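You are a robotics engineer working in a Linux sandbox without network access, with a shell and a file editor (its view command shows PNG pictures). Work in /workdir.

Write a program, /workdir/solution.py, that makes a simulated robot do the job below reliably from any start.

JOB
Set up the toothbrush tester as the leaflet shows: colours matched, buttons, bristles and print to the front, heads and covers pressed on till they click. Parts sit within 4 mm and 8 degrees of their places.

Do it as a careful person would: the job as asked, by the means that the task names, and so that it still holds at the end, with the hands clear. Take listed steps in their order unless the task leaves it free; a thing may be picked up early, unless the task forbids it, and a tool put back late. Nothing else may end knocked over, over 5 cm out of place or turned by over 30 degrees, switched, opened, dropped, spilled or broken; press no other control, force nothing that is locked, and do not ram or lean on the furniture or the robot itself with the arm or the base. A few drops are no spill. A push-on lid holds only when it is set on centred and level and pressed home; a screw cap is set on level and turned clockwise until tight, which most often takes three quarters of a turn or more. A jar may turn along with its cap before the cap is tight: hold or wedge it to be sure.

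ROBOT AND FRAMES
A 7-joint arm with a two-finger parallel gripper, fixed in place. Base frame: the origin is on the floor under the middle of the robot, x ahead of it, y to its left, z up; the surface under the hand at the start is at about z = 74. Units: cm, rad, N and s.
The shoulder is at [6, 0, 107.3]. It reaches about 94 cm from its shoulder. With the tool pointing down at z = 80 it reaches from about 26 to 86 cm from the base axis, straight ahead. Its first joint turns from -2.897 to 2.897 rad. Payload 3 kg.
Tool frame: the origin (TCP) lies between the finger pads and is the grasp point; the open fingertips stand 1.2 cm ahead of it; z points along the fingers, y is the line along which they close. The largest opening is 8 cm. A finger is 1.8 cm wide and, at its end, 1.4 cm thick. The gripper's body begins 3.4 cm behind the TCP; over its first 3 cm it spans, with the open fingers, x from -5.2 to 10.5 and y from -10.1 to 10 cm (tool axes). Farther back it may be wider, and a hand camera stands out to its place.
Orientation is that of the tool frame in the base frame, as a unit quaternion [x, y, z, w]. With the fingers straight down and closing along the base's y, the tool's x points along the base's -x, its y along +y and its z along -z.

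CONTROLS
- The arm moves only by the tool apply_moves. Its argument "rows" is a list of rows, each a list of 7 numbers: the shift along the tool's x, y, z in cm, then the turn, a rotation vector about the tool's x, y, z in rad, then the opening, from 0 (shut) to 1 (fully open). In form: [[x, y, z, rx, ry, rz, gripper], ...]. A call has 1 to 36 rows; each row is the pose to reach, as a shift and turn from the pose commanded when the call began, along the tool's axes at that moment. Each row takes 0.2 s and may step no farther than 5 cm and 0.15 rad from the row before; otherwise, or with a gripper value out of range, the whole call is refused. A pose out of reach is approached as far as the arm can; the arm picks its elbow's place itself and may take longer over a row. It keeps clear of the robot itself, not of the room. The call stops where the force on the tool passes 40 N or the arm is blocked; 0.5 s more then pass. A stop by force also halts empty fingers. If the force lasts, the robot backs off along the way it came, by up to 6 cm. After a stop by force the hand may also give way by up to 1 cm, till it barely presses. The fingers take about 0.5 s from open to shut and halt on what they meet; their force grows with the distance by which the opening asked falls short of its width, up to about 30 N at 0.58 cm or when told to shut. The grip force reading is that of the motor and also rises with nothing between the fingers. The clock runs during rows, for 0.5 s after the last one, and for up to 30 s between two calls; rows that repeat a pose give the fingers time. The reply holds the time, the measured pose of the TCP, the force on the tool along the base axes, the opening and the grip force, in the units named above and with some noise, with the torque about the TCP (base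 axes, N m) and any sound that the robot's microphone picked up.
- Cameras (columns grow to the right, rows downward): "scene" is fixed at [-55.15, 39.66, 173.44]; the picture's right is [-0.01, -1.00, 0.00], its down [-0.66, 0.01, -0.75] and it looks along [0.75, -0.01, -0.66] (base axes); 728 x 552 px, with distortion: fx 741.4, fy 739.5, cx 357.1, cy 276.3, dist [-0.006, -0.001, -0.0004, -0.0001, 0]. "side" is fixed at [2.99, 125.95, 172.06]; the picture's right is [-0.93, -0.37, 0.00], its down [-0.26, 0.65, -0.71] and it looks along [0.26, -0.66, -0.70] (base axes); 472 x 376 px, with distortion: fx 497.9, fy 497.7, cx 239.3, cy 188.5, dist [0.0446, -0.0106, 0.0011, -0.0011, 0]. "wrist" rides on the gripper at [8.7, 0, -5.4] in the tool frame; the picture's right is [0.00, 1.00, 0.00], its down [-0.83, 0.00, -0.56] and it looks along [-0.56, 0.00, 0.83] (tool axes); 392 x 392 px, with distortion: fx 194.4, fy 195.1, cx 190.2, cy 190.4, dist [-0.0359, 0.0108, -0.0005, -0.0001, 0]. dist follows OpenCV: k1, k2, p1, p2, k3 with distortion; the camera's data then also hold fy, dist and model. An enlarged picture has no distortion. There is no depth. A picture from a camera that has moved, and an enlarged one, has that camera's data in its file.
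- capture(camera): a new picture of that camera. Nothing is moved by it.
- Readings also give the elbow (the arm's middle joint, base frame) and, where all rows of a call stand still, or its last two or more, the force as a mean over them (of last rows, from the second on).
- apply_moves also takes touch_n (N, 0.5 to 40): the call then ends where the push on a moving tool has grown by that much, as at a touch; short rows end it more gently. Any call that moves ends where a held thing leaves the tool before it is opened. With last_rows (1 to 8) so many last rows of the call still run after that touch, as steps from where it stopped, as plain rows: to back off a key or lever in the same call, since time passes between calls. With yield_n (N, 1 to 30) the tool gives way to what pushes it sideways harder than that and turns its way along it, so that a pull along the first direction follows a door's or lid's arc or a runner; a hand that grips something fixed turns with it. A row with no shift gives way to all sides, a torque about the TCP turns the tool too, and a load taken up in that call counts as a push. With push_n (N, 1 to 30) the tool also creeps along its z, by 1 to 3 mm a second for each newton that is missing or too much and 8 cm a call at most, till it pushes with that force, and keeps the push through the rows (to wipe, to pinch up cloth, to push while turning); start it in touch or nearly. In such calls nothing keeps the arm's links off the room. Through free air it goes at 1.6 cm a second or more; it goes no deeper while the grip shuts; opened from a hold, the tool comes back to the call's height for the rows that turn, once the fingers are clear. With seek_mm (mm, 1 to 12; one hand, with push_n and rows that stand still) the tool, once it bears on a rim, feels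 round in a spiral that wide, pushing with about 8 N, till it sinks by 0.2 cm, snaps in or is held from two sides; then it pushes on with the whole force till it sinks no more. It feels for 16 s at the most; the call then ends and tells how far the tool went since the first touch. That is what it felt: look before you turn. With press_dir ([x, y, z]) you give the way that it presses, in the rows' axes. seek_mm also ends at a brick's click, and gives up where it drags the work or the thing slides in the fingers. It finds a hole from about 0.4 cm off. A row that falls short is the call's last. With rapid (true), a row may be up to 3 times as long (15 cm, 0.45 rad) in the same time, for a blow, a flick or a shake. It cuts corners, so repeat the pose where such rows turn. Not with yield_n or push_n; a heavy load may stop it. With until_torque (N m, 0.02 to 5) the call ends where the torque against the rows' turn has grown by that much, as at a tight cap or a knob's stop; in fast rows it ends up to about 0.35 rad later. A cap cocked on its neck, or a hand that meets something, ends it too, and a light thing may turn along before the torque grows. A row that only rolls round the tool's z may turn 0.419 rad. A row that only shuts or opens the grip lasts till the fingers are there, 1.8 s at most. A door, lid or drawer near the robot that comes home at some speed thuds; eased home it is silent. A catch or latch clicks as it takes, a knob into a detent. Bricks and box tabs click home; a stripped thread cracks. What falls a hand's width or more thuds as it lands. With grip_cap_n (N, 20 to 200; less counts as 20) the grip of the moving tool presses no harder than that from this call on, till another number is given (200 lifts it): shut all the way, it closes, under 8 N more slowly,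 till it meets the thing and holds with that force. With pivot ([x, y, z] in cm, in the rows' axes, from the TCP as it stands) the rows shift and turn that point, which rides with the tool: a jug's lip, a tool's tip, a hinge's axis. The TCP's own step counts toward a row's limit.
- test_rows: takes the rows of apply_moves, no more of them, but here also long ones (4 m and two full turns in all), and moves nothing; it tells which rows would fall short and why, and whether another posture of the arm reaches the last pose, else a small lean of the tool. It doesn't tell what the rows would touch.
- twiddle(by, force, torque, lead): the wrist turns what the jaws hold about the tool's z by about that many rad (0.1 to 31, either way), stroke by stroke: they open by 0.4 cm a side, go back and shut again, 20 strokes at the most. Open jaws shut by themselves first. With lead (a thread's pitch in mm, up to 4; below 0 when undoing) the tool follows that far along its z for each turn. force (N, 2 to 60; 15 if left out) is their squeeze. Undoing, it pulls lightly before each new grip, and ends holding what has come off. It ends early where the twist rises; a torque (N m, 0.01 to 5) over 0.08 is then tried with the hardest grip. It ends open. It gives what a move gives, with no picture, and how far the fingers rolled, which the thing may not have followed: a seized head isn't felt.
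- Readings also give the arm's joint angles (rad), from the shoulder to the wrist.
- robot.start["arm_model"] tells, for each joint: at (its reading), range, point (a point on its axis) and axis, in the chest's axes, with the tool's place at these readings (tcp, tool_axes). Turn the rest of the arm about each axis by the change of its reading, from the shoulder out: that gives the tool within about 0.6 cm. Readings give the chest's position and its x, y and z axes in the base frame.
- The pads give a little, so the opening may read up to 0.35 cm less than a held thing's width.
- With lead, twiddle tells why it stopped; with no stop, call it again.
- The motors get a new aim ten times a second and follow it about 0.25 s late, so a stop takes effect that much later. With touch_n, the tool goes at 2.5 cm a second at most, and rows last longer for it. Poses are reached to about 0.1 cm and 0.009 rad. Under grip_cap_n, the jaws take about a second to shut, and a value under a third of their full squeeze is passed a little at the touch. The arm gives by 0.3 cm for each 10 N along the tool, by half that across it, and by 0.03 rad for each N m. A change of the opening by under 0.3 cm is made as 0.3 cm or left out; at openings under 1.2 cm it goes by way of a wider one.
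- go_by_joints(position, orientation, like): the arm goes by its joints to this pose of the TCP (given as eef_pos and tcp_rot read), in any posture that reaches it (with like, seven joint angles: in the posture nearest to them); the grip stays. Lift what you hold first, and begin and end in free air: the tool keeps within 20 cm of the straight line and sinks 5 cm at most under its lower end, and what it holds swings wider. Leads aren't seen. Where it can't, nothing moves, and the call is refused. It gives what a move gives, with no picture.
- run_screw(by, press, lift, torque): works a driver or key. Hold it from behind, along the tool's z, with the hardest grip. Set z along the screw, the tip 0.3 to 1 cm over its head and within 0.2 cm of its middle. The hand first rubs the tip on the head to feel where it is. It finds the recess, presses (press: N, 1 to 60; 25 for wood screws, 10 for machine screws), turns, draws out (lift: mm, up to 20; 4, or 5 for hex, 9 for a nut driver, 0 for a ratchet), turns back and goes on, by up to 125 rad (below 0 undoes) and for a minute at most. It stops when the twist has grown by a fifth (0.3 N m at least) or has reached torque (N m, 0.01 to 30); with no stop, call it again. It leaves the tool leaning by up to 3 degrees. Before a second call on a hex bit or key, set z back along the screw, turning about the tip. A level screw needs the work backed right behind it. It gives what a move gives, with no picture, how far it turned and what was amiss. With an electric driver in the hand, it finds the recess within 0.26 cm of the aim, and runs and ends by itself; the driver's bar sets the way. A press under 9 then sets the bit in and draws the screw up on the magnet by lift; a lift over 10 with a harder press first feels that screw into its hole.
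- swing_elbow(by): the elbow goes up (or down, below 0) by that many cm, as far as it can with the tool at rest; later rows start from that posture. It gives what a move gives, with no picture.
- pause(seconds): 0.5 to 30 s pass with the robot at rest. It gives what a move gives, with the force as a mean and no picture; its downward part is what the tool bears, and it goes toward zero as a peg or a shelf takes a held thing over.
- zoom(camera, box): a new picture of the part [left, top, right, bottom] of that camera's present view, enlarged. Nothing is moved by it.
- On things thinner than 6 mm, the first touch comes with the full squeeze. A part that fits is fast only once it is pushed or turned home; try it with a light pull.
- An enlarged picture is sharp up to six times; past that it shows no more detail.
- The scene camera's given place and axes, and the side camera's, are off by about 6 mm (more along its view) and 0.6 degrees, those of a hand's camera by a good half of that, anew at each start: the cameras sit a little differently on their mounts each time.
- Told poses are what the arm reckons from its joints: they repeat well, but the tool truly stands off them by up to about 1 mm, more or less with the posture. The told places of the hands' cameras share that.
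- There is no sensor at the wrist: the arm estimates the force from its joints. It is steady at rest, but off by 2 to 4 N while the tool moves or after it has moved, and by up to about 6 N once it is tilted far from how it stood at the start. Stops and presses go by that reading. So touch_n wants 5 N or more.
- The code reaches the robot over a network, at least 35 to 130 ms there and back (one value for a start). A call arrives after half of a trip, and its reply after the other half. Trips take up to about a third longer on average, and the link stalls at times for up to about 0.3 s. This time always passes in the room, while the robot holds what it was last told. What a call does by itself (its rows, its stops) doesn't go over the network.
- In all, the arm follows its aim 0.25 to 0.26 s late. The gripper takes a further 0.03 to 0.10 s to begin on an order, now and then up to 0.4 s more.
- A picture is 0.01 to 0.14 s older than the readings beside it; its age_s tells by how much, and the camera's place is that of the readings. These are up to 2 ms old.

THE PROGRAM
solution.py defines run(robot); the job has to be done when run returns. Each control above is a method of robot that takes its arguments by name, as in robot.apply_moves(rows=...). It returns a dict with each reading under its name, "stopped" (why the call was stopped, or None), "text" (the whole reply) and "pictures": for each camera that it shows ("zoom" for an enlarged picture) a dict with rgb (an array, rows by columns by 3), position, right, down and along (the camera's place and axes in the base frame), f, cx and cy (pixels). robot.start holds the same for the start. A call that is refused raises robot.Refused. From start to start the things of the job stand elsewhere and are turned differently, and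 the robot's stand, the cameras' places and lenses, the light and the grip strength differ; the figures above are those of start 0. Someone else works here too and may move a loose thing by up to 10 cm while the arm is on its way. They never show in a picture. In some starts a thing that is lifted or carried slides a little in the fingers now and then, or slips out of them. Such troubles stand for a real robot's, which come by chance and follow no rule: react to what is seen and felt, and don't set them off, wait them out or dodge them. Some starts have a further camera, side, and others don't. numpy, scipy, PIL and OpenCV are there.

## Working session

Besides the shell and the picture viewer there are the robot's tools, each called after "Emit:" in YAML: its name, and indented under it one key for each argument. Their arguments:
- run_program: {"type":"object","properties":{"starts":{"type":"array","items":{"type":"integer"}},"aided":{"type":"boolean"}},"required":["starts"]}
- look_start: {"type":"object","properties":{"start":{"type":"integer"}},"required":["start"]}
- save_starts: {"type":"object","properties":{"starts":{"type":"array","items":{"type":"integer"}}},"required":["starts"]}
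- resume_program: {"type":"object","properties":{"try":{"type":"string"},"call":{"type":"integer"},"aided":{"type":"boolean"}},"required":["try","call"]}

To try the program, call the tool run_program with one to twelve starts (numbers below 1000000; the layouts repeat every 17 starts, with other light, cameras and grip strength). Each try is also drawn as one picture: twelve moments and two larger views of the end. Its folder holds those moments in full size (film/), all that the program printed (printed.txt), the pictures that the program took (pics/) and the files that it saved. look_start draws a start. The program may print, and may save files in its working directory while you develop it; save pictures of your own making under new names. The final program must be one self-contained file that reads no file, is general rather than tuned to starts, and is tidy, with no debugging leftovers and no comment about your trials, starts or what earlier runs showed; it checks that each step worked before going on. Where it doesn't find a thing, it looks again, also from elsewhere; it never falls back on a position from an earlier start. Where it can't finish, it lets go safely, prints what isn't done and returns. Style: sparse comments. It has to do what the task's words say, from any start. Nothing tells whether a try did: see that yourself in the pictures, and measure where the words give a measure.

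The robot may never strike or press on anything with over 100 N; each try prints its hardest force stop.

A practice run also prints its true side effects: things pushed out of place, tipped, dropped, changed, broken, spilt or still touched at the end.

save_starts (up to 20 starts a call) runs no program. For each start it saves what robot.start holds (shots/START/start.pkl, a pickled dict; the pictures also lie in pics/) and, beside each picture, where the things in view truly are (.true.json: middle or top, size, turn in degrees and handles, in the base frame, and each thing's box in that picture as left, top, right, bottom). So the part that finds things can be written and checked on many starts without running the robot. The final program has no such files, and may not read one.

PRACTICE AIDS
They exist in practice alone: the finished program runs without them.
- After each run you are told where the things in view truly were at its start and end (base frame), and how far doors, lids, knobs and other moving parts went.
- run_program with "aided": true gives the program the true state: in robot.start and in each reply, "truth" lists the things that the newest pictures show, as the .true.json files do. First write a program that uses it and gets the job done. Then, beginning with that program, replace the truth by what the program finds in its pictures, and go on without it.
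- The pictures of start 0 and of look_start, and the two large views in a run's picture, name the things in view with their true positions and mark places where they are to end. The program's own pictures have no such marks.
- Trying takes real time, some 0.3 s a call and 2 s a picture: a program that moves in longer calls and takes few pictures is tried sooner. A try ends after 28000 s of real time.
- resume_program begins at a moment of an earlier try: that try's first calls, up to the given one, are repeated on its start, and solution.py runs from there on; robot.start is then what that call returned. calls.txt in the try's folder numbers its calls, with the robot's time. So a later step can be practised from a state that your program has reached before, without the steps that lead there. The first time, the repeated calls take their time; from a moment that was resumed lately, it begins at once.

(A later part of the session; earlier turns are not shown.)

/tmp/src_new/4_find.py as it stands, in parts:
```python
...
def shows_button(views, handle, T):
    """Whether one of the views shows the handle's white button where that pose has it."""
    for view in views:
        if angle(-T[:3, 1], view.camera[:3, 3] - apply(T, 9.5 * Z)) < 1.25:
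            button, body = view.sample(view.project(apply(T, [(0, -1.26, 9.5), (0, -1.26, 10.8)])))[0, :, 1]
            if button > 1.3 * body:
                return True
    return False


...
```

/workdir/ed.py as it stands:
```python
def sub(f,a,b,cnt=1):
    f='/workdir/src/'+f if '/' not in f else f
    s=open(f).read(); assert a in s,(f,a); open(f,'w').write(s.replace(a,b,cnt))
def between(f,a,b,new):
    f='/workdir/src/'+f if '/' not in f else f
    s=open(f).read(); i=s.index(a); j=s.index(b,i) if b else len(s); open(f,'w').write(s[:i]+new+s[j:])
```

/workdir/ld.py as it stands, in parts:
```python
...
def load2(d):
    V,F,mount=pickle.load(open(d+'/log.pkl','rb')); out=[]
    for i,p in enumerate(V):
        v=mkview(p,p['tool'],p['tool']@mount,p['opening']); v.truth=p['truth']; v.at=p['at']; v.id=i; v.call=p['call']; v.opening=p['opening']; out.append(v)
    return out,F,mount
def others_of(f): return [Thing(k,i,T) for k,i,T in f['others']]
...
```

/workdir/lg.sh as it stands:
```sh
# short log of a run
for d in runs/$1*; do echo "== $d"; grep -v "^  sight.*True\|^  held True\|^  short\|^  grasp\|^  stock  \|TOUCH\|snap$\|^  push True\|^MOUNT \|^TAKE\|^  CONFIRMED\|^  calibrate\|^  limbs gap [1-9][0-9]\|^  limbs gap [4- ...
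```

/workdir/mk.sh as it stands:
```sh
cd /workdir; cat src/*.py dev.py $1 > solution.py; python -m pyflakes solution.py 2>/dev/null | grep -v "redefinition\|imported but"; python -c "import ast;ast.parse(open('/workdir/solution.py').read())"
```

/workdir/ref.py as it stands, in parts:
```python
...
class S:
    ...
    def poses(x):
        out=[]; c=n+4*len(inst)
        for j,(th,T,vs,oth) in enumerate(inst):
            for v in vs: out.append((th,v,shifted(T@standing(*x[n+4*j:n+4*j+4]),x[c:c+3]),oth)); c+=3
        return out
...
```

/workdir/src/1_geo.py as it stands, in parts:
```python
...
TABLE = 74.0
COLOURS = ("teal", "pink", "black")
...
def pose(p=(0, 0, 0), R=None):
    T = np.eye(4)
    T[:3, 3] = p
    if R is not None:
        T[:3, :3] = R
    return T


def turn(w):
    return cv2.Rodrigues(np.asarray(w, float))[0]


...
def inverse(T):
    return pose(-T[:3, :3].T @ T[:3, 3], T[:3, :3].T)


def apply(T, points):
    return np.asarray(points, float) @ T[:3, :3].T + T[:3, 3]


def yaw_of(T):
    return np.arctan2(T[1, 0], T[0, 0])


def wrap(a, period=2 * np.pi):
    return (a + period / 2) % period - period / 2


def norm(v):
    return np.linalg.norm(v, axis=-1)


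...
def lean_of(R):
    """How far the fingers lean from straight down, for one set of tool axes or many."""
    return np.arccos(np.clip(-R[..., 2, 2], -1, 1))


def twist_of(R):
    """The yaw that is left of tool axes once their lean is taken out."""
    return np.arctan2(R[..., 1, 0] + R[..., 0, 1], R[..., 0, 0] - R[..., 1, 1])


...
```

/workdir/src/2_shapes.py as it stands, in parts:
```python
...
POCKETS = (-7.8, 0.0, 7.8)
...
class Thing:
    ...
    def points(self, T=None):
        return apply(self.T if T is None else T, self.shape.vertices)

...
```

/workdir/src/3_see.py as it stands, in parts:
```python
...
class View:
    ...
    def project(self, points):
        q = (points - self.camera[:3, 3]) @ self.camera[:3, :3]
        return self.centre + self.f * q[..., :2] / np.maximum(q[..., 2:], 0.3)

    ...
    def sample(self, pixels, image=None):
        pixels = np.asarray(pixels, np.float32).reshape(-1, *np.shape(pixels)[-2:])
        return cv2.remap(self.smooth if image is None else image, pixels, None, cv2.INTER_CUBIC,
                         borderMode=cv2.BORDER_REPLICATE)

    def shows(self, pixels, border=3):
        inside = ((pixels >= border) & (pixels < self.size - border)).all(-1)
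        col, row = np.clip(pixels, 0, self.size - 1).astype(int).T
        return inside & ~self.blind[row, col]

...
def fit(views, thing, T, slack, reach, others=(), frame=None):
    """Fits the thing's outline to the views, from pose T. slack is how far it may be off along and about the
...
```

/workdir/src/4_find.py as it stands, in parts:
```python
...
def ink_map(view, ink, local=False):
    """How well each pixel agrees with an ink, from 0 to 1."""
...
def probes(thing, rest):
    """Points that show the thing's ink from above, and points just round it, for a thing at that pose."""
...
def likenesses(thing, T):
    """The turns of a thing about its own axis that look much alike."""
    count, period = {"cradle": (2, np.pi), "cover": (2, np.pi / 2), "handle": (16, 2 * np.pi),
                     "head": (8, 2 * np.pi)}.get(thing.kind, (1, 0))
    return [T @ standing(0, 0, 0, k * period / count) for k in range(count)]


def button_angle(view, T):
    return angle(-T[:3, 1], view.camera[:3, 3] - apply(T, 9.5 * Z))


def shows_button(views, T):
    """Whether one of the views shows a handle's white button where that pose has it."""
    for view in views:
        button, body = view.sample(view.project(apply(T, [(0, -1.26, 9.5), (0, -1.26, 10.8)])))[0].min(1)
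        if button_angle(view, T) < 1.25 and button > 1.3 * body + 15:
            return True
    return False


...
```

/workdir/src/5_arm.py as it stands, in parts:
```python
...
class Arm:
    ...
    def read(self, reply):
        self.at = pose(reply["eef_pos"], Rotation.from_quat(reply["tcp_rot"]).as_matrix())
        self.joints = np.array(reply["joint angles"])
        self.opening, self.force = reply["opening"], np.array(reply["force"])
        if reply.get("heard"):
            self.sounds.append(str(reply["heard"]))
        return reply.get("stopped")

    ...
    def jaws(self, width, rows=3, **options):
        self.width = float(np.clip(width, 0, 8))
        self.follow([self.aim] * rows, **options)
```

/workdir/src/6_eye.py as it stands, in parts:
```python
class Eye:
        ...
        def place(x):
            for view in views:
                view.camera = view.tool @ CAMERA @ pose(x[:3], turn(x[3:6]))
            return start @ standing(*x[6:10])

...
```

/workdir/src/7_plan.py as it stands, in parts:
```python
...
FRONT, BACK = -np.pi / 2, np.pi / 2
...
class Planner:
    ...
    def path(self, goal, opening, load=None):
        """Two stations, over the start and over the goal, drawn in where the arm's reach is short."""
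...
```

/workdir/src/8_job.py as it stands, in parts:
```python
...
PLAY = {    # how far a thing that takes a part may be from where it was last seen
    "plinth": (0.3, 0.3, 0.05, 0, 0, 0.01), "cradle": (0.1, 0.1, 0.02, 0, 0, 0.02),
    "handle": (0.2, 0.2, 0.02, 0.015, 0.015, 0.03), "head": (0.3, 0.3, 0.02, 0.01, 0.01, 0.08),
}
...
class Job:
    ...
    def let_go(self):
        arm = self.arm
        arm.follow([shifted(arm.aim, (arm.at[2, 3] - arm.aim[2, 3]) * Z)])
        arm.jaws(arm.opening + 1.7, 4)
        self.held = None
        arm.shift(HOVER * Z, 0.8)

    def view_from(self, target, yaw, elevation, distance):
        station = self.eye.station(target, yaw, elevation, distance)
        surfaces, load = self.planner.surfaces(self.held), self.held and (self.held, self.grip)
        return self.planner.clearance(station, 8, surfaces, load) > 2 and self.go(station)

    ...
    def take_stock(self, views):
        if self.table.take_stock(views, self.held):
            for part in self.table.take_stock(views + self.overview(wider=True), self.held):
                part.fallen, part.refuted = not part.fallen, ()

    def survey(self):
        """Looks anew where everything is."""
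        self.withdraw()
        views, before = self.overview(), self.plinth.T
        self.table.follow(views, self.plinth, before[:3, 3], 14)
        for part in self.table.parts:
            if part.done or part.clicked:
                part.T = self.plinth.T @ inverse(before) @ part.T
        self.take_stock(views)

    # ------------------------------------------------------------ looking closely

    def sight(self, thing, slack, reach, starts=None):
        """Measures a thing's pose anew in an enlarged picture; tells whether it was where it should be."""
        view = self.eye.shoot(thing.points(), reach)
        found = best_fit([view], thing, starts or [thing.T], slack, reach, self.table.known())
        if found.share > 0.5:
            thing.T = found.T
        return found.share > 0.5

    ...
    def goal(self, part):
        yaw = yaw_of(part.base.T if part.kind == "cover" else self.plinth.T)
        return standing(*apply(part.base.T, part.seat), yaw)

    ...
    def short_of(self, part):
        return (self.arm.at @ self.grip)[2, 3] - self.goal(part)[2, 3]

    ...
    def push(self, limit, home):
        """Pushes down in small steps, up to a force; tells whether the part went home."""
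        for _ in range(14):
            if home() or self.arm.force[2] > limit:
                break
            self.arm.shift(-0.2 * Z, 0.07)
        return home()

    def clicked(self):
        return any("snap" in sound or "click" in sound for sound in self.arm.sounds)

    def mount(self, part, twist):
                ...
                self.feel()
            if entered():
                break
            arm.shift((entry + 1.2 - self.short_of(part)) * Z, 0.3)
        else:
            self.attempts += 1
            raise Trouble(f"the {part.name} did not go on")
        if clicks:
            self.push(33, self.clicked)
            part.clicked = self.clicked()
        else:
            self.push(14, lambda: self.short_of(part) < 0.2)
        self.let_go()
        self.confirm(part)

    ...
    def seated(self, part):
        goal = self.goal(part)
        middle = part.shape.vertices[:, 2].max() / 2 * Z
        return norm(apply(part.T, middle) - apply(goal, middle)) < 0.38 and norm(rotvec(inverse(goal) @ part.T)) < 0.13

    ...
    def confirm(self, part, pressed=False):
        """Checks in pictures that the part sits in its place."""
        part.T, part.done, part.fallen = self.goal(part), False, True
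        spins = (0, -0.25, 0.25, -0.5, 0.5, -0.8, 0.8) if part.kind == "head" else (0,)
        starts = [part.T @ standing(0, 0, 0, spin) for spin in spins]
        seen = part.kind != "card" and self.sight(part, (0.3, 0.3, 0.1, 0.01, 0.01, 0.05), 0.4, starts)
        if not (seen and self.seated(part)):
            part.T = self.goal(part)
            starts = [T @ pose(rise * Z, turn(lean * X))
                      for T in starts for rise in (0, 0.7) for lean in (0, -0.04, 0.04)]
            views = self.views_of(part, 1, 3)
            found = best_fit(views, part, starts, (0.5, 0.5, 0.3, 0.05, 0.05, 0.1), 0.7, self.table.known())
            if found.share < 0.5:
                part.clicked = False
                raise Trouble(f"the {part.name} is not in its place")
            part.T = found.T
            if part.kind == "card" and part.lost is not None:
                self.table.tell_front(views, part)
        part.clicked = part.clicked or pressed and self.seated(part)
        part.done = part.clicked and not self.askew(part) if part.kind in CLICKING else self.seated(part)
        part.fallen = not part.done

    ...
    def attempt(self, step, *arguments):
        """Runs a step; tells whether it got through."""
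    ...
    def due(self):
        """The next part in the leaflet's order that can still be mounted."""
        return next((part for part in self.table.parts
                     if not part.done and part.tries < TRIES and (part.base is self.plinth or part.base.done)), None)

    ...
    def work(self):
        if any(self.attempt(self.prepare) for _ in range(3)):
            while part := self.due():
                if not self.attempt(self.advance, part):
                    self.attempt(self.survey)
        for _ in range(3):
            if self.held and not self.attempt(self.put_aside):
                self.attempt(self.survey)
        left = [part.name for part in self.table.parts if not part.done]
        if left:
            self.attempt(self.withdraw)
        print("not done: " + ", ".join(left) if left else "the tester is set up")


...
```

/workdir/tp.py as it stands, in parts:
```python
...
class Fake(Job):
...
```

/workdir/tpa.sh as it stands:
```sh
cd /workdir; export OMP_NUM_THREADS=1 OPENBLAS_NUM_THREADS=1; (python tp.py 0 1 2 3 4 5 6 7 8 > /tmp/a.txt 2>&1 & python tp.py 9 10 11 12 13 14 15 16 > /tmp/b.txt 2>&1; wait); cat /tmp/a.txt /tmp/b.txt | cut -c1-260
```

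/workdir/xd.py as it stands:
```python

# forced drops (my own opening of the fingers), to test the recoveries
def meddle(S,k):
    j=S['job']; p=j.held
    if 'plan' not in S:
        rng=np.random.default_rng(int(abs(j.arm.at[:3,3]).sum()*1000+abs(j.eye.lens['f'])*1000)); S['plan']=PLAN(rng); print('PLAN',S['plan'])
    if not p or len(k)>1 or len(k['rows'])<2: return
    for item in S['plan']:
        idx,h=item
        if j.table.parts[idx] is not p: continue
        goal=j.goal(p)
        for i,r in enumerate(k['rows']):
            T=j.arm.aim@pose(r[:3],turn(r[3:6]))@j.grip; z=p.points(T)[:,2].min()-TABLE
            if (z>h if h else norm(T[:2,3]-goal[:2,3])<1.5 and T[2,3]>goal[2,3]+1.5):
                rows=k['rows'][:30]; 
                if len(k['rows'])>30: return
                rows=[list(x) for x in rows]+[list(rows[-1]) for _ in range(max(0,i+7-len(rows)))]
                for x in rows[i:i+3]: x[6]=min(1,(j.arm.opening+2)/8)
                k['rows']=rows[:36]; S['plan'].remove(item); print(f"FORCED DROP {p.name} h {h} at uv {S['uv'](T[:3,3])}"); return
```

```bash
cd /workdir; cat > /tmp/e.py <<'E'
import sys; sys.path.insert(0,'/workdir')
from ed import *
sub('4_find.py','''(0, -1.26, 10.8)])))[0].min(1)
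        if button_angle(view, T) < 1.25 and button > 1.3 * body + 15:''','''(0, -1.26, 10.8)])))[0, :, 1]
        if button_angle(view, T) < 1.25 and button > 1.25 * body + 10:''')
sub('8_job.py','''        arm.jaws(arm.opening + 1.7, 4)
''','''        arm.jaws(arm.opening + (2.6 if self.held and self.held.kind == "head" else 1.7), 4)
''')
sub('8_job.py','''            self.push(33, self.clicked)
            part.clicked = self.clicked()
''','''            self.push(33, lambda: self.clicked() or self.short_of(part) < -0.4)
            part.clicked = self.clicked()
''')
sub('8_job.py','''            starts = [T @ pose(rise * Z, turn(lean * X))
                      for T in starts for rise in (0, 0.7) for lean in (0, -0.04, 0.04)]
''','''            starts = [T @ pose(rise * Z, turn(lean * X))
                      for T in likenesses(part, part.T) for rise in (0, 0.7) for lean in (0, -0.04, 0.04)]
''')
E
grep -n "def likenesses" -A6 src/4_find.py
```

```text
110:def likenesses(thing, T):
111-    """The turns of a thing about its own axis that look much alike."""
112-    count, period = {"cradle": (2, np.pi), "cover": (2, np.pi / 2), "handle": (16, 2 * np.pi),
113-                     "head": (8, 2 * np.pi)}.get(thing.kind, (1, 0))
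114-    return [T @ standing(0, 0, 0, k * period / count) for k in range(count)]
115-
116-
```

```bash
cd /workdir; python - <<'E'
s=open('/tmp/e.py').read(); s=s[:s.index("sub('8_job.py','''            starts = [T @ pose(rise")]
s+='''sub('8_job.py',"""        spins = (0, -0.25, 0.25, -0.5, 0.5, -0.8, 0.8) if part.kind == "head" else (0,)
""","""        spins = np.arange(24) * np.pi / 12 if part.kind == "head" else (0,)
""")
sub('8_job.py',"""        self.take_stock(views)

    # ------------------------------------------------------------ looking closely
""","""        self.inspect()
        self.take_stock(views)

    def inspect(self):
        \\"\\"\\"Checks that the topmost part of each stack is still in its place, and if not, the one below.\\"\\"\\"
        parts, front = self.table.parts, yaw_of(self.plinth.T) + FRONT
        for part in parts[-2::-1]:
            if part.done and not any(other.base is part and (other.done or other.clicked) for other in parts):
                middle, before = apply(self.plinth.T, (part.T[2, 3] - TABLE) * Z), part.T
                if any(self.view_from(middle, front, 1.0, distance) for distance in (26, 34, 42)):
                    if not (self.sight(part, PLAY["head"], 0.4) and self.seated(part)):
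                        self.attempt(self.confirm, part)

    # ------------------------------------------------------------ looking closely
""")
'''
open('/tmp/e.py','w').write(s)
E
grep -n "take_stock(views)" src/8_job.py
```

```text
139:        self.take_stock(views)
154:        self.take_stock(views)
```

```bash
cd /workdir; python - <<'E'
s=open('/tmp/e.py').read(); s=s[:s.index("sub('8_job.py',\"\"\"        self.take_stock(views)")]
open('/tmp/e.py','w').write(s)
E
python /tmp/e.py; cat > /tmp/a.py <<'E'
import sys; sys.path.insert(0,'/workdir')
from ld import *
def inked(views,part):
    inner=apply(part.T,probes(part,np.eye(4))[0]*(1,1,0)+np.outer(np.linspace(.2,.8,len(probes(part,np.eye(4))[0])),Z)*part.shape.solids[0][0][:,2].max())
    s=[]
    for v in views:
        px=v.project(inner); ok=v.shows(px)
        if ok.any(): s.append(v.sample(px,ink_map(v,part.ink,part.kind=='cradle'))[0][ok].mean())
    return np.median(s) if s else -1
for d in sys.argv[1:]:
    V,F,m=load2(d); seen=set()
    for f in F:
        if f['kind']=='plinth' and tuple(f['slack'])==(0.2,0.2,0,0,0,0.01) and tuple(f['views']) not in seen and len(seen)<4:
            seen.add(tuple(f['views'])); vs=[V[k] for k in f['views']]; O=others_of(f); P=f['T0']; tr=[t for v in vs for t in v.truth]
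            for k,ink in enumerate(COLOURS):
                top=True
                for kind,p in (('cover',(0,-.3,22.6)),('head',(0,0,17.5)),('handle',(0,0,4.5)),('cradle',(0,0,2.3))):
                    th=Thing(kind,ink if kind!='cradle' else 'white',P@pose(np.add(p,(POCKETS[k],-1.2,0))))
                    there=any(a==kind and norm(t['centre']-th.middle())<1 for a,b,t in tr)
                    print(kind,th.ink,int(there),round(float(inked(vs,th)),2),round(fit(vs,th,th.T,(.2,.2,.1,0,0,0),.3,[o for o in O if norm(o.T[:3,3]-th.T[:3,3])>.7]).share,2))
                    if there: break
    ink_map.cache_clear()
E
export OMP_NUM_THREADS=1 OPENBLAS_NUM_THREADS=1; (for d in runs/024_start22[1-7] runs/025_start247; do timeout 200 python /tmp/a.py $d; done > /tmp/a.txt 2>&1 & for d in runs/023_start21[0-5] runs/034_start3{23,24,31,34} runs/030_start307; do timeout 200 python /tmp/a.py $d; done > /tmp/b.txt 2>&1; wait); python - <<'E'
import collections,numpy as np
D=collections.defaultdict(list)
for l in open('/tmp/a.txt').readlines()+open('/tmp/b.txt').readlines():
    w=l.split()
    if len(w)==5 and w[2] in '01': D[tuple(w[:3])].append((float(w[3]),float(w[4])))
    else: print(l[:100])
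for k in sorted(D): a=np.array(D[k]); print(k,len(a),np.percentile(a[:,0],[0,10,50,90,100]).round(2),np.percentile(a[:,1],[0,10,50,90,100]).round(2))
E
```

```text
('cover', 'black', '0') 57 [0. 0. 0. 0. 0.] [0.14 0.16 0.26 0.35 0.39]
('cover', 'black', '1') 1 [1. 1. 1. 1. 1.] [0.78 0.78 0.78 0.78 0.78]
('cover', 'pink', '0') 52 [-0.01  0.    0.    0.    0.  ] [0.04 0.13 0.21 0.27 0.36]
('cover', 'pink', '1') 6 [1. 1. 1. 1. 1.] [0.53 0.55 0.64 0.68 0.68]
('cover', 'teal', '0') 40 [0. 0. 0. 0. 0.] [0.1  0.12 0.22 0.29 0.33]
('cover', 'teal', '1') 18 [1. 1. 1. 1. 1.] [0.63 0.68 0.75 0.81 0.84]
('cradle', 'white', '0') 33 [0.  0.  0.  0.4 1. ] [0.27 0.55 0.69 0.75 0.79]
('cradle', 'white', '1') 31 [1. 1. 1. 1. 1.] [0.76 0.81 0.88 0.97 1.  ]
('handle', 'black', '0') 24 [0. 0. 0. 0. 0.] [0.16 0.18 0.22 0.31 0.34]
('handle', 'black', '1') 7 [0.97 0.98 1.   1.   1.  ] [0.67 0.69 0.76 0.79 0.8 ]
('handle', 'pink', '0') 21 [0. 0. 0. 0. 0.] [0.11 0.17 0.22 0.26 0.3 ]
('handle', 'pink', '1') 6 [1. 1. 1. 1. 1.] [0.88 0.88 0.9  0.91 0.91]
('handle', 'teal', '0') 19 [0. 0. 0. 0. 0.] [0.11 0.13 0.18 0.31 0.31]
('handle', 'teal', '1') 7 [1. 1. 1. 1. 1.] [0.83 0.84 0.88 0.9  0.9 ]
('head', 'black', '0') 31 [-0.01  0.    0.    0.    0.05] [0.14 0.16 0.23 0.31 0.33]
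('head', 'black', '1') 26 [0.99 1.   1.   1.   1.  ] [0.69 0.72 0.81 0.85 0.88]
('head', 'pink', '0') 27 [0.   0.   0.   0.32 0.35] [0.06 0.09 0.16 0.2  0.26]
('head', 'pink', '1') 25 [1. 1. 1. 1. 1.] [0.76 0.77 0.84 0.89 0.94]
('head', 'teal', '0') 26 [-0.03 -0.01  0.    0.    0.  ] [0.04 0.08 0.16 0.24 0.26]
('head', 'teal', '1') 14 [1. 1. 1. 1. 1.] [0.74 0.78 0.82 0.86 0.89]
```

```bash
cd /workdir; cat > /tmp/e.py <<'E'
import sys; sys.path.insert(0,'/workdir')
from ed import *
sub('4_find.py','''def button_angle(''','''def missing(views, part):
    """Whether most of the views lack the part's colour at its place."""
    core = apply(part.T, np.outer((0.3, 0.5, 0.7), Z) * part.shape.solids[0][0][:, 2].max())
    inked = [view.sample(view.project(core), ink_map(view, part.ink, part.kind == "cradle")).mean()
             for view in views if view.shows(view.project(core)).all()]
    return bool(inked) and np.median(inked) < 0.5


def button_angle(''')
sub('8_job.py','''                part.T = self.plinth.T @ inverse(before) @ part.T
        self.take_stock(views)
''','''                part.T = self.plinth.T @ inverse(before) @ part.T
        for part in reversed(self.table.parts[:-1]):
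            bears = any(other.base is part and other.done for other in self.table.parts)
            if part.done and not bears and missing(views, part):
                self.attempt(self.confirm, part)
        self.take_stock(views)
''')
sub('8_job.py','''        """Looks anew where everything is."""''','''        """Looks anew where everything is, and whether what was mounted is still in its place."""''')
sub('8_job.py','''                if not self.attempt(self.advance, part):
                    self.attempt(self.survey)
''','''                if not (self.attempt(self.advance, part) and self.due()):
                    self.attempt(self.survey)
''')
E
python /tmp/e.py; cat > /tmp/h.py <<'E'
import sys; sys.path.insert(0,'/workdir')
from tp import *
# height profile of each carry
for n in map(int,sys.argv[1:]):
    j=Fake(n); a=j.arm; f0=a.follow; rec={}
    def follow(poses,**o):
        if j.held and j.held.kind in ('cover','head','cradle'):
            for T in poses:
                h=j.held.points(T@j.grip)[:,2].min()-TABLE; uv=apply(inverse(j.plinth.T),(T@j.grip)[:3,3]); rec.setdefault(j.held.name+str(j.table.parts.index(j.held)),[]).append((h,uv[0],uv[1]))
        return f0(poses,**o)
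    a.follow=follow
    with contextlib.redirect_stdout(io.StringIO()): j.work()
    out=[]
    for k,r in rec.items():
        r=np.array(r); goal=r[-1]; far=norm(r[:,1:]-goal[1:])>15
        if 'cover' in k or 'head' in k: out.append(f"{k[0]}{k.split()[1][0]}:{len(r)}r far{far.sum()} hi{(r[far,0]>9).sum()} max{r[far,0].max(initial=0):.0f} v{r[:,2].min():.0f}")
    print(n,' | '.join(out),flush=True)
E
export OMP_NUM_THREADS=1 OPENBLAS_NUM_THREADS=1; (python /tmp/h.py 0 1 2 3 4 5 6 7 8 > /tmp/a.txt 2>&1 & python /tmp/h.py 9 10 11 12 13 14 15 16 > /tmp/b.txt 2>&1; wait); cat /tmp/a.txt /tmp/b.txt | cut -c1-260
```

```text
0 th:82r far26 hi0 max7 v-11 | ph:75r far19 hi0 max7 v-10 | bh:74r far18 hi0 max7 v-10 | tc:98r far40 hi0 max5 v-14 | pc:93r far36 hi0 max5 v-11 | bc:71r far9 hi0 max5 v-19
1 th:81r far24 hi0 max7 v-10 | ph:77r far20 hi0 max7 v-10 | bh:73r far17 hi0 max7 v-10 | tc:75r far18 hi0 max5 v-14 | pc:76r far19 hi0 max5 v-19 | bc:67r far7 hi0 max5 v-17
2 th:82r far26 hi0 max7 v-12 | ph:77r far21 hi0 max7 v-9 | bh:73r far17 hi0 max7 v-10 | tc:76r far18 hi0 max5 v-17 | pc:88r far31 hi0 max9 v-10 | bc:69r far9 hi0 max5 v-20
3 th:84r far27 hi0 max7 v-10 | ph:77r far21 hi0 max7 v-10 | bh:76r far20 hi0 max7 v-10 | tc:93r far36 hi0 max5 v-15 | pc:80r far22 hi0 max5 v-17 | bc:71r far14 hi0 max5 v-11
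4 th:83r far26 hi0 max7 v-10 | ph:75r far19 hi0 max7 v-10 | bh:75r far19 hi0 max7 v-10 | tc:72r far15 hi0 max5 v-20 | pc:90r far33 hi0 max5 v-12 | bc:78r far16 hi0 max5 v-19
5 th:83r far26 hi0 max7 v-10 | ph:76r far20 hi0 max7 v-10 | bh:75r far19 hi0 max7 v-10 | tc:72r far15 hi0 max5 v-11 | pc:77r far20 hi0 max5 v-14 | bc:68r far7 hi0 max5 v-14
6 th:85r far29 hi0 max7 v-11 | ph:79r far23 hi0 max7 v-10 | bh:78r far22 hi0 max7 v-10 | tc:80r far23 hi0 max5 v-11 | pc:91r far33 hi0 max5 v-14 | bc:70r far9 hi0 max5 v-20
7 th:82r far26 hi0 max7 v-10 | ph:82r far25 hi7 max11 v-10 | bh:75r far19 hi0 max7 v-10 | tc:79r far22 hi0 max5 v-18 | pc:79r far21 hi0 max5 v-11 | bc:79r far0 hi0 max0 v-10
8 th:82r far26 hi0 max7 v-10 | ph:74r far18 hi0 max7 v-10 | bh:73r far17 hi0 max7 v-10 | tc:76r far19 hi0 max5 v-19 | pc:101r far44 hi0 max5 v-20 | bc:71r far8 hi0 max5 v-13
9 th:85r far28 hi0 max7 v-10 | ph:83r far23 hi0 max7 v-9 | bh:77r far21 hi0 max7 v-10 | tc:94r far37 hi0 max5 v-18 | pc:84r far27 hi0 max5 v-10 | bc:74r far9 hi0 max5 v-18
10 th:83r far27 hi0 max7 v-10 | ph:81r far23 hi0 max7 v-10 | bh:76r far20 hi0 max7 v-10 | tc:92r far35 hi0 max5 v-16 | pc:81r far24 hi0 max5 v-12 | bc:94r far18 hi0 max5 v-14
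11 th:85r far28 hi0 max7 v-10 | ph:79r far23 hi0 max7 v-10 | bh:77r far21 hi0 max7 v-10 | tc:87r far30 hi0 max5 v-11 | pc:78r far20 hi0 max5 v-13 | bc:105r far0 hi0 max0 v-10
12 th:83r far26 hi0 max7 v-10 | ph:77r far21 hi0 max7 v-10 | bh:76r far20 hi0 max7 v-10 | tc:79r far21 hi0 max5 v-15 | pc:77r far20 hi0 max5 v-17 | bc:111r far0 hi0 max0 v-10
13 th:82r far25 hi0 max7 v-10 | ph:78r far21 hi0 max7 v-10 | bh:74r far18 hi0 max7 v-10 | tc:79r far22 hi0 max5 v-20 | pc:79r far21 hi0 max5 v-19 | bc:66r far0 hi0 max0 v-11
14 th:83r far26 hi0 max7 v-10 | ph:76r far20 hi0 max7 v-10 | bh:75r far19 hi0 max7 v-10 | tc:79r far22 hi0 max5 v-15 | pc:77r far20 hi0 max5 v-13 | bc:66r far6 hi0 max5 v-18
15 th:83r far26 hi0 max7 v-10 | ph:76r far20 hi0 max7 v-10 | bh:75r far19 hi0 max7 v-10 | tc:74r far17 hi0 max5 v-16 | pc:78r far20 hi0 max5 v-11 | bc:72r far15 hi0 max5 v-19
16 th:84r far27 hi0 max7 v-10 | ph:77r far21 hi0 max7 v-10 | bh:76r far20 hi0 max7 v-10 | tc:77r far20 hi0 max5 v-11 | pc:76r far19 hi0 max5 v-14 | bc:69r far8 hi0 max5 v-18
```

```bash
cd /workdir; cat > /tmp/h2.py <<'E'
import sys; sys.path.insert(0,'/workdir')
from tp import *
for n in map(int,sys.argv[1:]):
    j=Fake(n); a=j.arm; f0=a.follow; rec=[]
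    def follow(poses,**o):
        if j.held is j.table.parts[11]:
            T=poses[-1]; uv=apply(inverse(j.plinth.T),(T@j.grip)[:3,3]); hs=[j.held.points(T@j.grip)[:,2].min()-TABLE for T in poses]
            rec.append(f"{len(poses)}r->{uv.round()} h{max(hs):.0f} yaw{np.degrees(wrap(twist_of(T)-yaw_of(j.plinth.T))):.0f} l{lean_of(T):.2f}")
        return f0(poses,**o)
    a.follow=follow
    with contextlib.redirect_stdout(io.StringIO()): j.work()
    print(n,*rec[:7],sep='\n   ',flush=True)
E
export OMP_NUM_THREADS=1 OPENBLAS_NUM_THREADS=1; (python /tmp/h2.py 7 10 > /tmp/a.txt 2>&1 & python /tmp/h2.py 11 12 > /tmp/b.txt 2>&1; wait); cat /tmp/a.txt /tmp/b.txt | cut -c1-260
```

```text
7
   5r->[ 18. -10.   2.] h2 yaw-20 l0.25
   17r->[ 18. -10.   5.] h5 yaw-90 l0.00
   6r->[  8. -10.   5.] h5 yaw-90 l0.00
   10r->[  8. -10.  27.] h26 yaw-90 l0.00
   6r->[ 8. -2. 27.] h27 yaw-90 l0.25
   3r->[ 8. -2. 26.] h26 yaw-90 l0.25
   4r->[ 8. -2. 25.] h25 yaw-90 l0.25
10
   5r->[ 17. -14.   2.] h2 yaw62 l0.25
   32r->[ 17. -11.   5.] h5 yaw-90 l0.00
   6r->[  8. -11.   5.] h5 yaw-90 l0.00
   10r->[  8. -11.  27.] h26 yaw-90 l0.00
   6r->[ 8. -2. 27.] h27 yaw-90 l0.25
   3r->[ 8. -2. 26.] h26 yaw-90 l0.25
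   4r->[ 8. -2. 25.] h25 yaw-90 l0.25
11
   5r->[17. -2.  2.] h2 yaw148 l0.50
   35r->[ 17. -10.  21.] h21 yaw-90 l0.00
   7r->[ 17. -10.   5.] h19 yaw-90 l0.00
   6r->[  8. -10.   5.] h5 yaw-90 l0.00
   10r->[  8. -10.  27.] h26 yaw-90 l0.00
   7r->[ 8. -2. 27.] h27 yaw-90 l0.50
   3r->[ 8. -2. 26.] h26 yaw-90 l0.50
12
   5r->[16. -4.  2.] h2 yaw113 l0.50
   41r->[ 16. -10.  21.] h21 yaw-90 l0.00
   7r->[ 16. -10.   5.] h19 yaw-90 l0.00
   6r->[  8. -10.   5.] h5 yaw-90 l0.00
   10r->[  8. -10.  27.] h26 yaw-90 l0.00
   7r->[ 8. -2. 27.] h27 yaw-90 l0.50
   3r->[ 8. -2. 26.] h26 yaw-90 l0.50
```

```bash
cd /workdir; sh tpa.sh; cat > xd5.py <<'E'
def PLAN(rng): return [(i,[9,13,18][rng.integers(3)]) for i in rng.permutation([6,7,8])[:2]]
E
sh mk.sh "xd.py xd5.py"
```

```text
0 25s scar[9,0.00] DOWN[ 12. -12.] RE[9,0.97] SURVEY | the tester is set up
1 43s scar[9,0.00] DOWN[-24. -12.] RE[9,0.97] SURVEY | the tester is set up
2 33s wcra gap2.6 scar[9,0.00] DOWN[ 39. -12.] RE[9,0.97] SURVEY | the tester is set up
3 43s wcra gap2.6 scar[9,0.00] DOWN[ 30. -12.] RE[9,0.97] SURVEY | the tester is set up
4 19s scar[9,0.97] gap2.6 SURVEY | the tester is set up
5 49s scar[9,0.00] gap3.9 DOWN[-30. -12.] RE[9,0.97] SURVEY | the tester is set up
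6 42s tcov gap4.0 scar[9,0.00] DOWN[-24. -12.] RE[9,0.97] SURVEY | the tester is set up
7 46s scar[9,0.00] DOWN[-24. -12.] RE[9,0.97] SURVEY | the tester is set up
8 68s DOWN[-24. -12.] DOWN[-15. -12.] DOWN[-33. -12.] wcra t0.55 gap2.9 DOWN[  0. -12.] scar[9,0.97] SURVEY | the tester is set up
9 31s tcov gap3.3 scar[9,0.00] DOWN[ 36. -12.] RE[9,0.97] SURVEY | the tester is set up
10 22s FEWVIEWS tcov gap3.6 scar[9,0.97] SURVEY FEWVIEWS | the tester is set up
11 29s bcov t0.50 gap2.9 scar[9,0.00] DOWN[ 24. -12.] RE[9,0.97] SURVEY | the tester is set up
12 28s bcovn t0.50 gap2.0 scar[9,0.00] DOWN[ 18. -12.] RE[9,0.97] SURVEY | the tester is set up
13 36s scar[9,0.00!]s DOWN[-24. -12.] RE[9,0.97] SURVEY | the tester is set up
14 31s phea gap4.0 scar[9,0.00] DOWN[-36. -12.] RE[9,0.97] SURVEY | the tester is set up
15 36s wcra gap2.9 tcov gap3.9 DRAGpink cover scar[9,0.00] DOWN[-21. -12.] RE[9,0.97] SURVEY | the tester is set up
16 67s DOWN[-24. -12.] scar[-9,0.00!] DOWN[-21. -12.] RE[-9,0.97] SURVEY | the tester is set up
```

Emit:
run_program:
  starts: [340,341,342,343,344,345]
  aided: true

```text
start 340: the program ran to its end; ended at 1893 s after 962 calls; force stops 0; side effects: none; picture: runs/035_start340/film.png
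truly, at the start (base frame, cm): brush cradle middle [19.9, 72.7, 75.6], turned 100.0 degrees; teal toothbrush handle middle [16.9, 53.7, 82.0], turned -41.0 degrees; brush cradle middle [27.2, 28.5, 75.6], turned -135.0 degrees; pink toothbrush handle middle [21.6, 49.6, 82.0], turned -41.0 degrees; brush cradle middle [14.1, 39.4, 75.6], turned -120.0 degrees; black toothbrush handle middle [12.2, 57.8, 82.0], turned -41.0 degrees; back card middle [68.6, 30.7, 81.4], turned -39.0 degrees; teal brush head middle [58.0, 12.2, 78.7], turned -44.0 degrees; teal head cover middle [49.8, 9.8, 75.0], turned 73.0 degrees; pink brush head middle [50.0, 19.8, 78.7], turned -44.0 degrees; pink head cover middle [62.7, 8.3, 75.0], turned -60.0 degrees; black brush head middle [54.0, 16.0, 78.7], turned -44.0 degrees; black head cover middle [36.6, 16.0, 75.0], turned -72.0 degrees; head holder middle [54.1, 16.1, 75.3], turned -44.0 degrees; poster holder middle [68.6, 30.7, 75.3], turned -39.0 degrees; tester plinth middle [40.0, 40.0, 75.5], turned -45.0 degrees
truly, at the end (base frame, cm): brush cradle middle [39.1, 39.1, 77.9], turned -45.0 degrees; teal toothbrush handle middle [33.5, 44.6, 85.9], turned -45.0 degrees; brush cradle middle [33.5, 44.6, 77.9], turned -45.0 degrees; pink toothbrush handle middle [39.1, 39.1, 85.9], turned -45.0 degrees; brush cradle middle [44.6, 33.6, 77.9], turned 135.0 degrees; black toothbrush handle middle [44.6, 33.6, 85.9], turned -45.0 degrees; back card middle [43.4, 43.4, 82.2], turned -45.0 degrees; teal brush head middle [31.6, 32.7, 74.7], turned -126.0 degrees; teal head cover middle [49.0, 10.6, 75.0], turned 68.0 degrees; pink brush head middle [39.0, 39.0, 95.0], turned -45.0 degrees; pink head cover middle [38.9, 38.9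, 97.6], turned -135.0 degrees; black brush head middle [44.5, 33.5, 95.0], turned -46.0 degrees; black head cover middle [44.4, 33.4, 97.6], turned -46.0 degrees; head holder middle [54.1, 16.0, 75.3], turned -44.0 degrees; poster holder middle [68.6, 30.7, 75.3], turned -39.0 degrees

start 341: the program ran to its end; ended at 1614 s after 831 calls; force stops 0; side effects: none; picture: runs/035_start341/film.png
truly, at the start (base frame, cm): brush cradle middle [26.0, 39.2, 75.6], turned 178.0 degrees; teal toothbrush handle middle [25.7, 72.6, 82.0], turned -65.0 degrees; brush cradle middle [32.7, 31.5, 75.6], turned -11.0 degrees; pink toothbrush handle middle [28.3, 67.0, 82.0], turned -65.0 degrees; brush cradle middle [5.8, 75.8, 75.6], turned 61.0 degrees; black toothbrush handle middle [23.0, 78.2, 82.0], turned -65.0 degrees; back card middle [64.8, 40.4, 81.4], turned -42.0 degrees; teal brush head middle [55.1, 22.0, 78.7], turned -56.0 degrees; teal head cover middle [47.9, 19.5, 75.0], turned -46.0 degrees; pink brush head middle [49.0, 31.2, 78.7], turned -56.0 degrees; pink head cover middle [45.7, 14.4, 75.0], turned -27.0 degrees; black brush head middle [52.1, 26.6, 78.7], turned -56.0 degrees; black head cover middle [41.2, 22.1, 75.0], turned -47.0 degrees; tester plinth middle [40.0, 47.0, 75.5], turned -45.0 degrees; handle holder middle [25.7, 72.6, 75.7], turned -65.0 degrees; head holder middle [52.1, 26.7, 75.3], turned -56.0 degrees
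truly, at the end (base frame, cm): brush cradle middle [33.6, 51.7, 77.9], turned 135.0 degrees; teal toothbrush handle middle [33.6, 51.7, 85.9], turned -46.0 degrees; brush cradle middle [39.1, 46.2, 77.9], turned -45.0 degrees; pink toothbrush handle middle [39.1, 46.2, 85.9], turned -45.0 degrees; brush cradle middle [44.7, 40.7, 77.9], turned 135.0 degrees; black toothbrush handle middle [44.7, 40.7, 85.9], turned -46.0 degrees; back card middle [43.3, 50.5, 82.2], turned -45.0 degrees; teal brush head middle [30.2, 40.3, 74.7], turned -33.0 degrees; teal head cover middle [47.9, 19.5, 75.0], turned -46.0 degrees; pink brush head middle [35.6, 39.3, 74.7], turned -112.0 degrees; pink head cover middle [45.7, 14.4, 75.0], turned -27.0 degrees; black brush head middle [44.6, 40.6, 95.0], turned -45.0 degrees; black head cover middle [44.5, 40.5, 97.6], turned 45.0 degrees; head holder middle [52.2, 26.7, 75.3], turned -56.0 degrees; poster holder middle [64.8, 40.4, 75.3], turned -42.0 degrees

start 342: the program ran to its end; ended at 932 s after 544 calls; force stops 0; side effects: none; picture: runs/035_start342/film.png
truly, at the start (base frame, cm): brush cradle middle [30.2, 21.1, 75.6], turned -73.0 degrees; teal toothbrush handle middle [16.1, 48.9, 82.0], turned -43.0 degrees; brush cradle middle [15.3, 39.0, 75.6], turned -44.0 degrees; pink toothbrush handle middle [20.7, 44.7, 82.0], turned -43.0 degrees; brush cradle middle [30.7, 60.2, 75.6], turned 50.0 degrees; black toothbrush handle middle [11.6, 53.1, 82.0], turned -43.0 degrees; back card middle [71.0, 19.3, 81.4], turned -37.0 degrees; teal brush head middle [56.5, 4.6, 78.7], turned -48.0 degrees; teal head cover middle [45.7, 2.5, 75.0], turned -43.0 degrees; pink brush head middle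 [49.1, 12.7, 78.7], turned -48.0 degrees; pink head cover middle [56.7, 13.7, 75.0], turned -10.0 degrees; black brush head middle [52.8, 8.6, 78.7], turned -48.0 degrees; black head cover middle [38.4, 6.6, 75.0], turned -34.0 degrees; head holder middle [52.9, 8.7, 75.3], turned -48.0 degrees; tester plinth middle [39.9, 32.9, 75.5], turned -45.0 degrees
truly, at the end (base frame, cm): brush cradle middle [39.1, 32.1, 77.9], turned -45.0 degrees; teal toothbrush handle middle [33.6, 37.7, 85.9], turned -45.0 degrees; brush cradle middle [44.7, 26.5, 77.9], turned -45.0 degrees; pink toothbrush handle middle [39.1, 32.1, 85.9], turned -45.0 degrees; brush cradle middle [33.6, 37.6, 77.9], turned 135.0 degrees; black toothbrush handle middle [44.7, 26.5, 85.9], turned -45.0 degrees; back card middle [43.4, 36.3, 82.2], turned -45.0 degrees; teal brush head middle [33.5, 37.6, 95.0], turned -45.0 degrees; teal head cover middle [33.4, 37.4, 97.6], turned 45.0 degrees; pink brush head middle [39.0, 32.0, 95.0], turned -45.0 degrees; pink head cover middle [38.9, 31.9, 97.6], turned 134.0 degrees; black brush head middle [44.6, 26.5, 95.0], turned -45.0 degrees; black head cover middle [44.5, 26.3, 97.6], turned -45.0 degrees; head holder middle [52.9, 8.7, 75.3], turned -48.0 degrees; poster holder middle [71.0, 19.3, 75.3], turned -37.0 degrees

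start 343: the program ran to its end; ended at 1126 s after 649 calls; force stops 0; side effects: none; picture: runs/035_start343/film.png
truly, at the start (base frame, cm): brush cradle middle [21.1, 67.0, 75.6], turned -18.0 degrees; teal toothbrush handle middle [10.1, 61.7, 82.0], turned -31.0 degrees; brush cradle middle [12.5, 36.1, 75.6], turned 62.0 degrees; pink toothbrush handle middle [15.5, 58.5, 82.0], turned -31.0 degrees; brush cradle middle [41.9, 49.3, 75.6], turned 150.0 degrees; black toothbrush handle middle [4.8, 64.9, 82.0], turned -31.0 degrees; back card middle [58.1, 28.9, 81.4], turned -18.0 degrees; teal brush head middle [54.8, 13.8, 78.7], turned -46.0 degrees; teal head cover middle [40.8, 10.8, 75.0], turned 145.0 degrees; pink brush head middle [47.1, 21.7, 78.7], turned -46.0 degrees; pink head cover middle [44.5, 4.1, 75.0], turned -24.0 degrees; black brush head middle [50.9, 17.8, 78.7], turned -46.0 degrees; black head cover middle [40.0, 17.6, 75.0], turned -65.0 degrees; tester plinth middle [32.9, 40.0, 75.5], turned -45.0 degrees; head holder middle [51.0, 17.9, 75.3], turned -46.0 degrees; poster holder middle [58.1, 28.9, 75.3], turned -18.0 degrees
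truly, at the end (base frame, cm): brush cradle middle [32.0, 39.2, 77.9], turned 135.0 degrees; teal toothbrush handle middle [26.6, 44.7, 85.9], turned -45.0 degrees; brush cradle middle [37.6, 33.6, 77.9], turned -45.0 degrees; pink toothbrush handle middle [32.0, 39.2, 85.9], turned -45.0 degrees; brush cradle middle [26.5, 44.7, 77.9], turned 135.0 degrees; black toothbrush handle middle [37.6, 33.7, 85.9], turned -45.0 degrees; back card middle [36.0, 43.1, 82.2], turned -45.0 degrees; teal brush head middle [26.5, 44.6, 95.0], turned -45.0 degrees; teal head cover middle [26.3, 44.5, 97.6], turned 135.0 degrees; pink brush head middle [31.9, 39.1, 95.0], turned -46.0 degrees; pink head cover middle [31.8, 39.0, 97.6], turned -46.0 degrees; black brush head middle [37.5, 33.6, 95.0], turned -45.0 degrees; black head cover middle [37.3, 33.5, 97.6], turned -45.0 degrees; head holder middle [51.0, 17.9, 75.3], turned -46.0 degrees; poster holder middle [58.1, 28.9, 75.3], turned -18.0 degrees

start 344: the program ran to its end; ended at 947 s after 560 calls; force stops 0; side effects: none; picture: runs/035_start344/film.png
truly, at the start (base frame, cm): brush cradle middle [3.3, 56.3, 75.6], turned -7.0 degrees; teal toothbrush handle middle [12.4, 60.8, 82.0], turned -55.0 degrees; brush cradle middle [30.3, 30.6, 75.6], turned -149.0 degrees; pink toothbrush handle middle [15.9, 55.7, 82.0], turned -55.0 degrees; brush cradle middle [0.5, 76.6, 75.6], turned 164.0 degrees; black toothbrush handle middle [8.8, 65.9, 82.0], turned -55.0 degrees; back card middle [68.6, 27.4, 81.4], turned -52.0 degrees; teal brush head middle [57.1, 18.0, 78.7], turned -37.0 degrees; teal head cover middle [32.3, 19.3, 75.0], turned -42.0 degrees; pink brush head middle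 [48.3, 24.7, 78.7], turned -37.0 degrees; pink head cover middle [48.1, 14.4, 75.0], turned -139.0 degrees; black brush head middle [52.7, 21.4, 78.7], turned -37.0 degrees; black head cover middle [36.7, 16.6, 75.0], turned -13.0 degrees; head holder middle [52.8, 21.4, 75.3], turned -37.0 degrees; poster holder middle [68.6, 27.4, 75.3], turned -52.0 degrees
truly, at the end (base frame, cm): brush cradle middle [41.1, 37.2, 77.9], turned -45.0 degrees; teal toothbrush handle middle [30.1, 48.2, 85.9], turned -45.0 degrees; brush cradle middle [30.1, 48.2, 77.9], turned 135.0 degrees; pink toothbrush handle middle [35.6, 42.7, 85.9], turned -45.0 degrees; brush cradle middle [35.6, 42.7, 77.9], turned 135.0 degrees; black toothbrush handle middle [41.1, 37.2, 85.9], turned -45.0 degrees; back card middle [39.8, 46.8, 82.2], turned -45.0 degrees; teal brush head middle [30.0, 48.1, 95.0], turned -44.0 degrees; teal head cover middle [29.9, 47.9, 97.6], turned -44.0 degrees; pink brush head middle [35.6, 42.6, 95.0], turned -45.0 degrees; pink head cover middle [35.4, 42.5, 97.6], turned -135.0 degrees; black brush head middle [41.0, 37.1, 95.0], turned -45.0 degrees; black head cover middle [40.8, 37.0, 97.6], turned 45.0 degrees; head holder middle [52.8, 21.4, 75.3], turned -37.0 degrees; poster holder middle [68.6, 27.4, 75.3], turned -53.0 degrees

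start 345: the program ran to its end; ended at 1022 s after 570 calls; force stops 0; side effects: none; picture: runs/035_start345/film.png
truly, at the start (base frame, cm): brush cradle middle [28.6, 43.5, 75.6], turned 115.0 degrees; teal toothbrush handle middle [29.3, 68.3, 82.0], turned -58.0 degrees; brush cradle middle [54.3, 62.2, 75.6], turned 39.0 degrees; pink toothbrush handle middle [32.6, 63.0, 82.0], turned -58.0 degrees; brush cradle middle [23.2, 53.9, 75.6], turned 82.0 degrees; black toothbrush handle middle [26.0, 73.5, 82.0], turned -58.0 degrees; back card middle [77.6, 29.0, 81.4], turned -56.0 degrees; teal brush head middle [64.4, 19.2, 78.7], turned -58.0 degrees; teal head cover middle [49.8, 30.0, 75.0], turned -26.0 degrees; pink brush head middle [58.6, 28.6, 78.7], turned -58.0 degrees; pink head cover middle [59.7, 15.2, 75.0], turned -20.0 degrees; black brush head middle [61.5, 23.9, 78.7], turned -58.0 degrees; black head cover middle [49.0, 24.8, 75.0], turned -49.0 degrees; head holder middle [61.6, 24.0, 75.3], turned -58.0 degrees
truly, at the end (base frame, cm): brush cradle middle [46.2, 46.2, 77.9], turned 135.0 degrees; teal toothbrush handle middle [40.7, 51.7, 85.9], turned -45.0 degrees; brush cradle middle [40.7, 51.7, 77.9], turned 135.0 degrees; pink toothbrush handle middle [46.1, 46.2, 85.9], turned -45.0 degrees; brush cradle middle [51.7, 40.7, 77.9], turned -45.0 degrees; black toothbrush handle middle [51.7, 40.7, 85.9], turned -45.0 degrees; back card middle [50.1, 50.1, 82.2], turned -45.0 degrees; teal brush head middle [40.6, 51.6, 95.0], turned -44.0 degrees; teal head cover middle [40.5, 51.5, 97.6], turned -44.0 degrees; pink brush head middle [46.1, 46.2, 95.0], turned -46.0 degrees; pink head cover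 middle [45.9, 46.0, 97.6], turned 45.0 degrees; black brush head middle [51.6, 40.6, 95.0], turned -45.0 degrees; black head cover middle [51.5, 40.5, 97.6], turned 45.0 degrees; head holder middle [61.6, 23.9, 75.3], turned -58.0 degrees; poster holder middle [77.6, 29.0, 75.3], turned -56.0 degrees
```

```bash
cd /workdir; sh lg.sh 035_start340 170 28; sh lg.sh 035_start341 170 28
```

```text
== runs/035_start340
PLAN [(np.int64(8), 9), (np.int64(6), 13)]
  sight cradle False err [-1.33 -6.62  0.  ] yaw -2.5 tilt 0.0/0 share 0.15 v14
the cradle is not where it seemed to be
SURVEY call 59
FORCED DROP teal head h 13 at uv [ -7.8 -11.2  14.7]
   [228] {} uv [ -7.9 -11.1  26.3] F [0.5, -1.3, 0.9] op 0.0  thud
the teal head slipped out
SURVEY call 228
  stock teal head err [ 18.13 -22.41   2.75] yaw 126.0 tilt 0.0/94; teal cover err [-20.05  24.33   0.05] yaw 14.5 tilt 0.0/0; pink cover err [-0.58  0.52  0.05] yaw -30.
the teal head is not where it seemed to be
SURVEY call 255
  stock teal head err [ 0.73 -0.51  2.75] yaw 126.0 tilt 0.0/94; teal cover err [-19.95  24.1    0.05] yaw 15.3 tilt 0.0/0; pink cover err [-0.57  0.47  0.05] yaw -29.3 t
  examined err [-0.05  0.02 -0.04] yaw -0.2 tilt 94.6/94 up [ 0.   -1.   -0.08] uv [ -1.1 -11.1   0.9] share 0.98 v85
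FREE teal head call 284 t 469.7
the teal head is hemmed in
SURVEY call 284
  stock teal cover err [-20.62  24.27   0.05] yaw -28.0 tilt 0.0/0; pink cover err [-0.53  0.42  0.05] yaw -29.3 tilt 0.0/0 share 1.00 v90
  examined err [-0.02  0.01 -0.05] yaw -0.3 tilt 94.5/94 up [ 0.   -1.   -0.08] uv [ -1.  -11.1   0.9] share 0.97 v93
FREE teal head call 311 t 525.7
the teal head is hemmed in
SURVEY call 311
  stock teal head err [ 0.75 -0.51  2.75] yaw 141.0 tilt 0.0/94; teal cover err [-20.32  24.12   0.05] yaw -28.0 tilt 0.0/0; pink cover err [-0.54  0.4   0.05] yaw -29.8 
  examined err [-0.03  0.01 -0.03] yaw -0.2 tilt 94.7/94 up [ 0.   -1.   -0.08] uv [ -1.  -11.1   0.9] share 0.98 v101
FREE teal head call 338 t 584.1
the teal head is hemmed in
SURVEY call 338
  stock teal head err [ 0.73 -0.51  2.75] yaw 126.0 tilt 0.0/94; teal cover err [-20.32  24.12   0.05] yaw -28.0 tilt 0.0/0; pink cover err [-0.51  0.41  0.05] yaw -29.2 
  examined err [-0.05  0.01 -0.03] yaw -0.2 tilt 94.8/94 up [ 0.   -1.   -0.08] uv [ -1.1 -11.1   0.9] share 0.98 v109
== runs/035_start341
PLAN [(np.int64(7), 13), (np.int64(6), 13)]
FORCED DROP teal head h 13 at uv [ -7.8 -10.2  14.6]
   [181] {} uv [ -7.8 -10.1  26.3] F [-0.3, -1.1, -1.6] op 0.0  thud
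the teal head slipped out
SURVEY call 181
  stock teal head err [ 17.93 -20.62   2.75] yaw 32.0 tilt 0.0/91; teal cover err [-20.1   21.97   0.05] yaw 5.7 tilt 0.0/0 share 1.00 v62
the teal head is not where it seemed to be
SURVEY call 207
  stock teal head err [ 0.83 -0.73  0.1 ] yaw -88.0 tilt 90.0/91; teal cover err [-20.1   21.97   0.05] yaw 5.7 tilt 0.0/0 share 1.00 v70
  examined err [-0.08  0.07  0.01] yaw 90.0 tilt 90.0/91 up [ 1.    0.05 -0.  ] uv [ -2.4 -11.5   0.7] share 0.97 v73
FREE teal head call 235 t 387.7
the teal head is hemmed in
SURVEY call 235
  stock teal cover err [-20.1   21.97   0.05] yaw 5.7 tilt 0.0/0 share 1.00 v78
  examined err [-0.07  0.05 -0.  ] yaw 78.5 tilt 90.5/91 up [ 1.    0.04 -0.01] uv [ -2.4 -11.5   0.7] share 0.97 v81
FREE teal head call 262 t 443.1
the teal head is hemmed in
SURVEY call 262
  stock teal cover err [-20.1   21.97   0.05] yaw 5.7 tilt 0.0/0 share 1.00 v86
  examined err [-0.08  0.06  0.01] yaw 85.3 tilt 90.2/91 up [ 1.    0.04 -0.  ] uv [ -2.4 -11.5   0.7] share 0.98 v89
FREE teal head call 290 t 499.6
the teal head is hemmed in
SURVEY call 290
  stock teal head err [ 1.13 -0.82  2.75] yaw 32.0 tilt 0.0/91; teal cover err [-20.1   21.97   0.05] yaw 5.7 tilt 0.0/0 share 1.00 v94
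  examined err [-0.08  0.05  0.  ] yaw 75.9 tilt 90.4/91 up [ 1.    0.03 -0.01] uv [ -2.4 -11.6   0.7] share 0.97 v97
FREE teal head call 316 t 554.1
the teal head is hemmed in
SURVEY call 316
```

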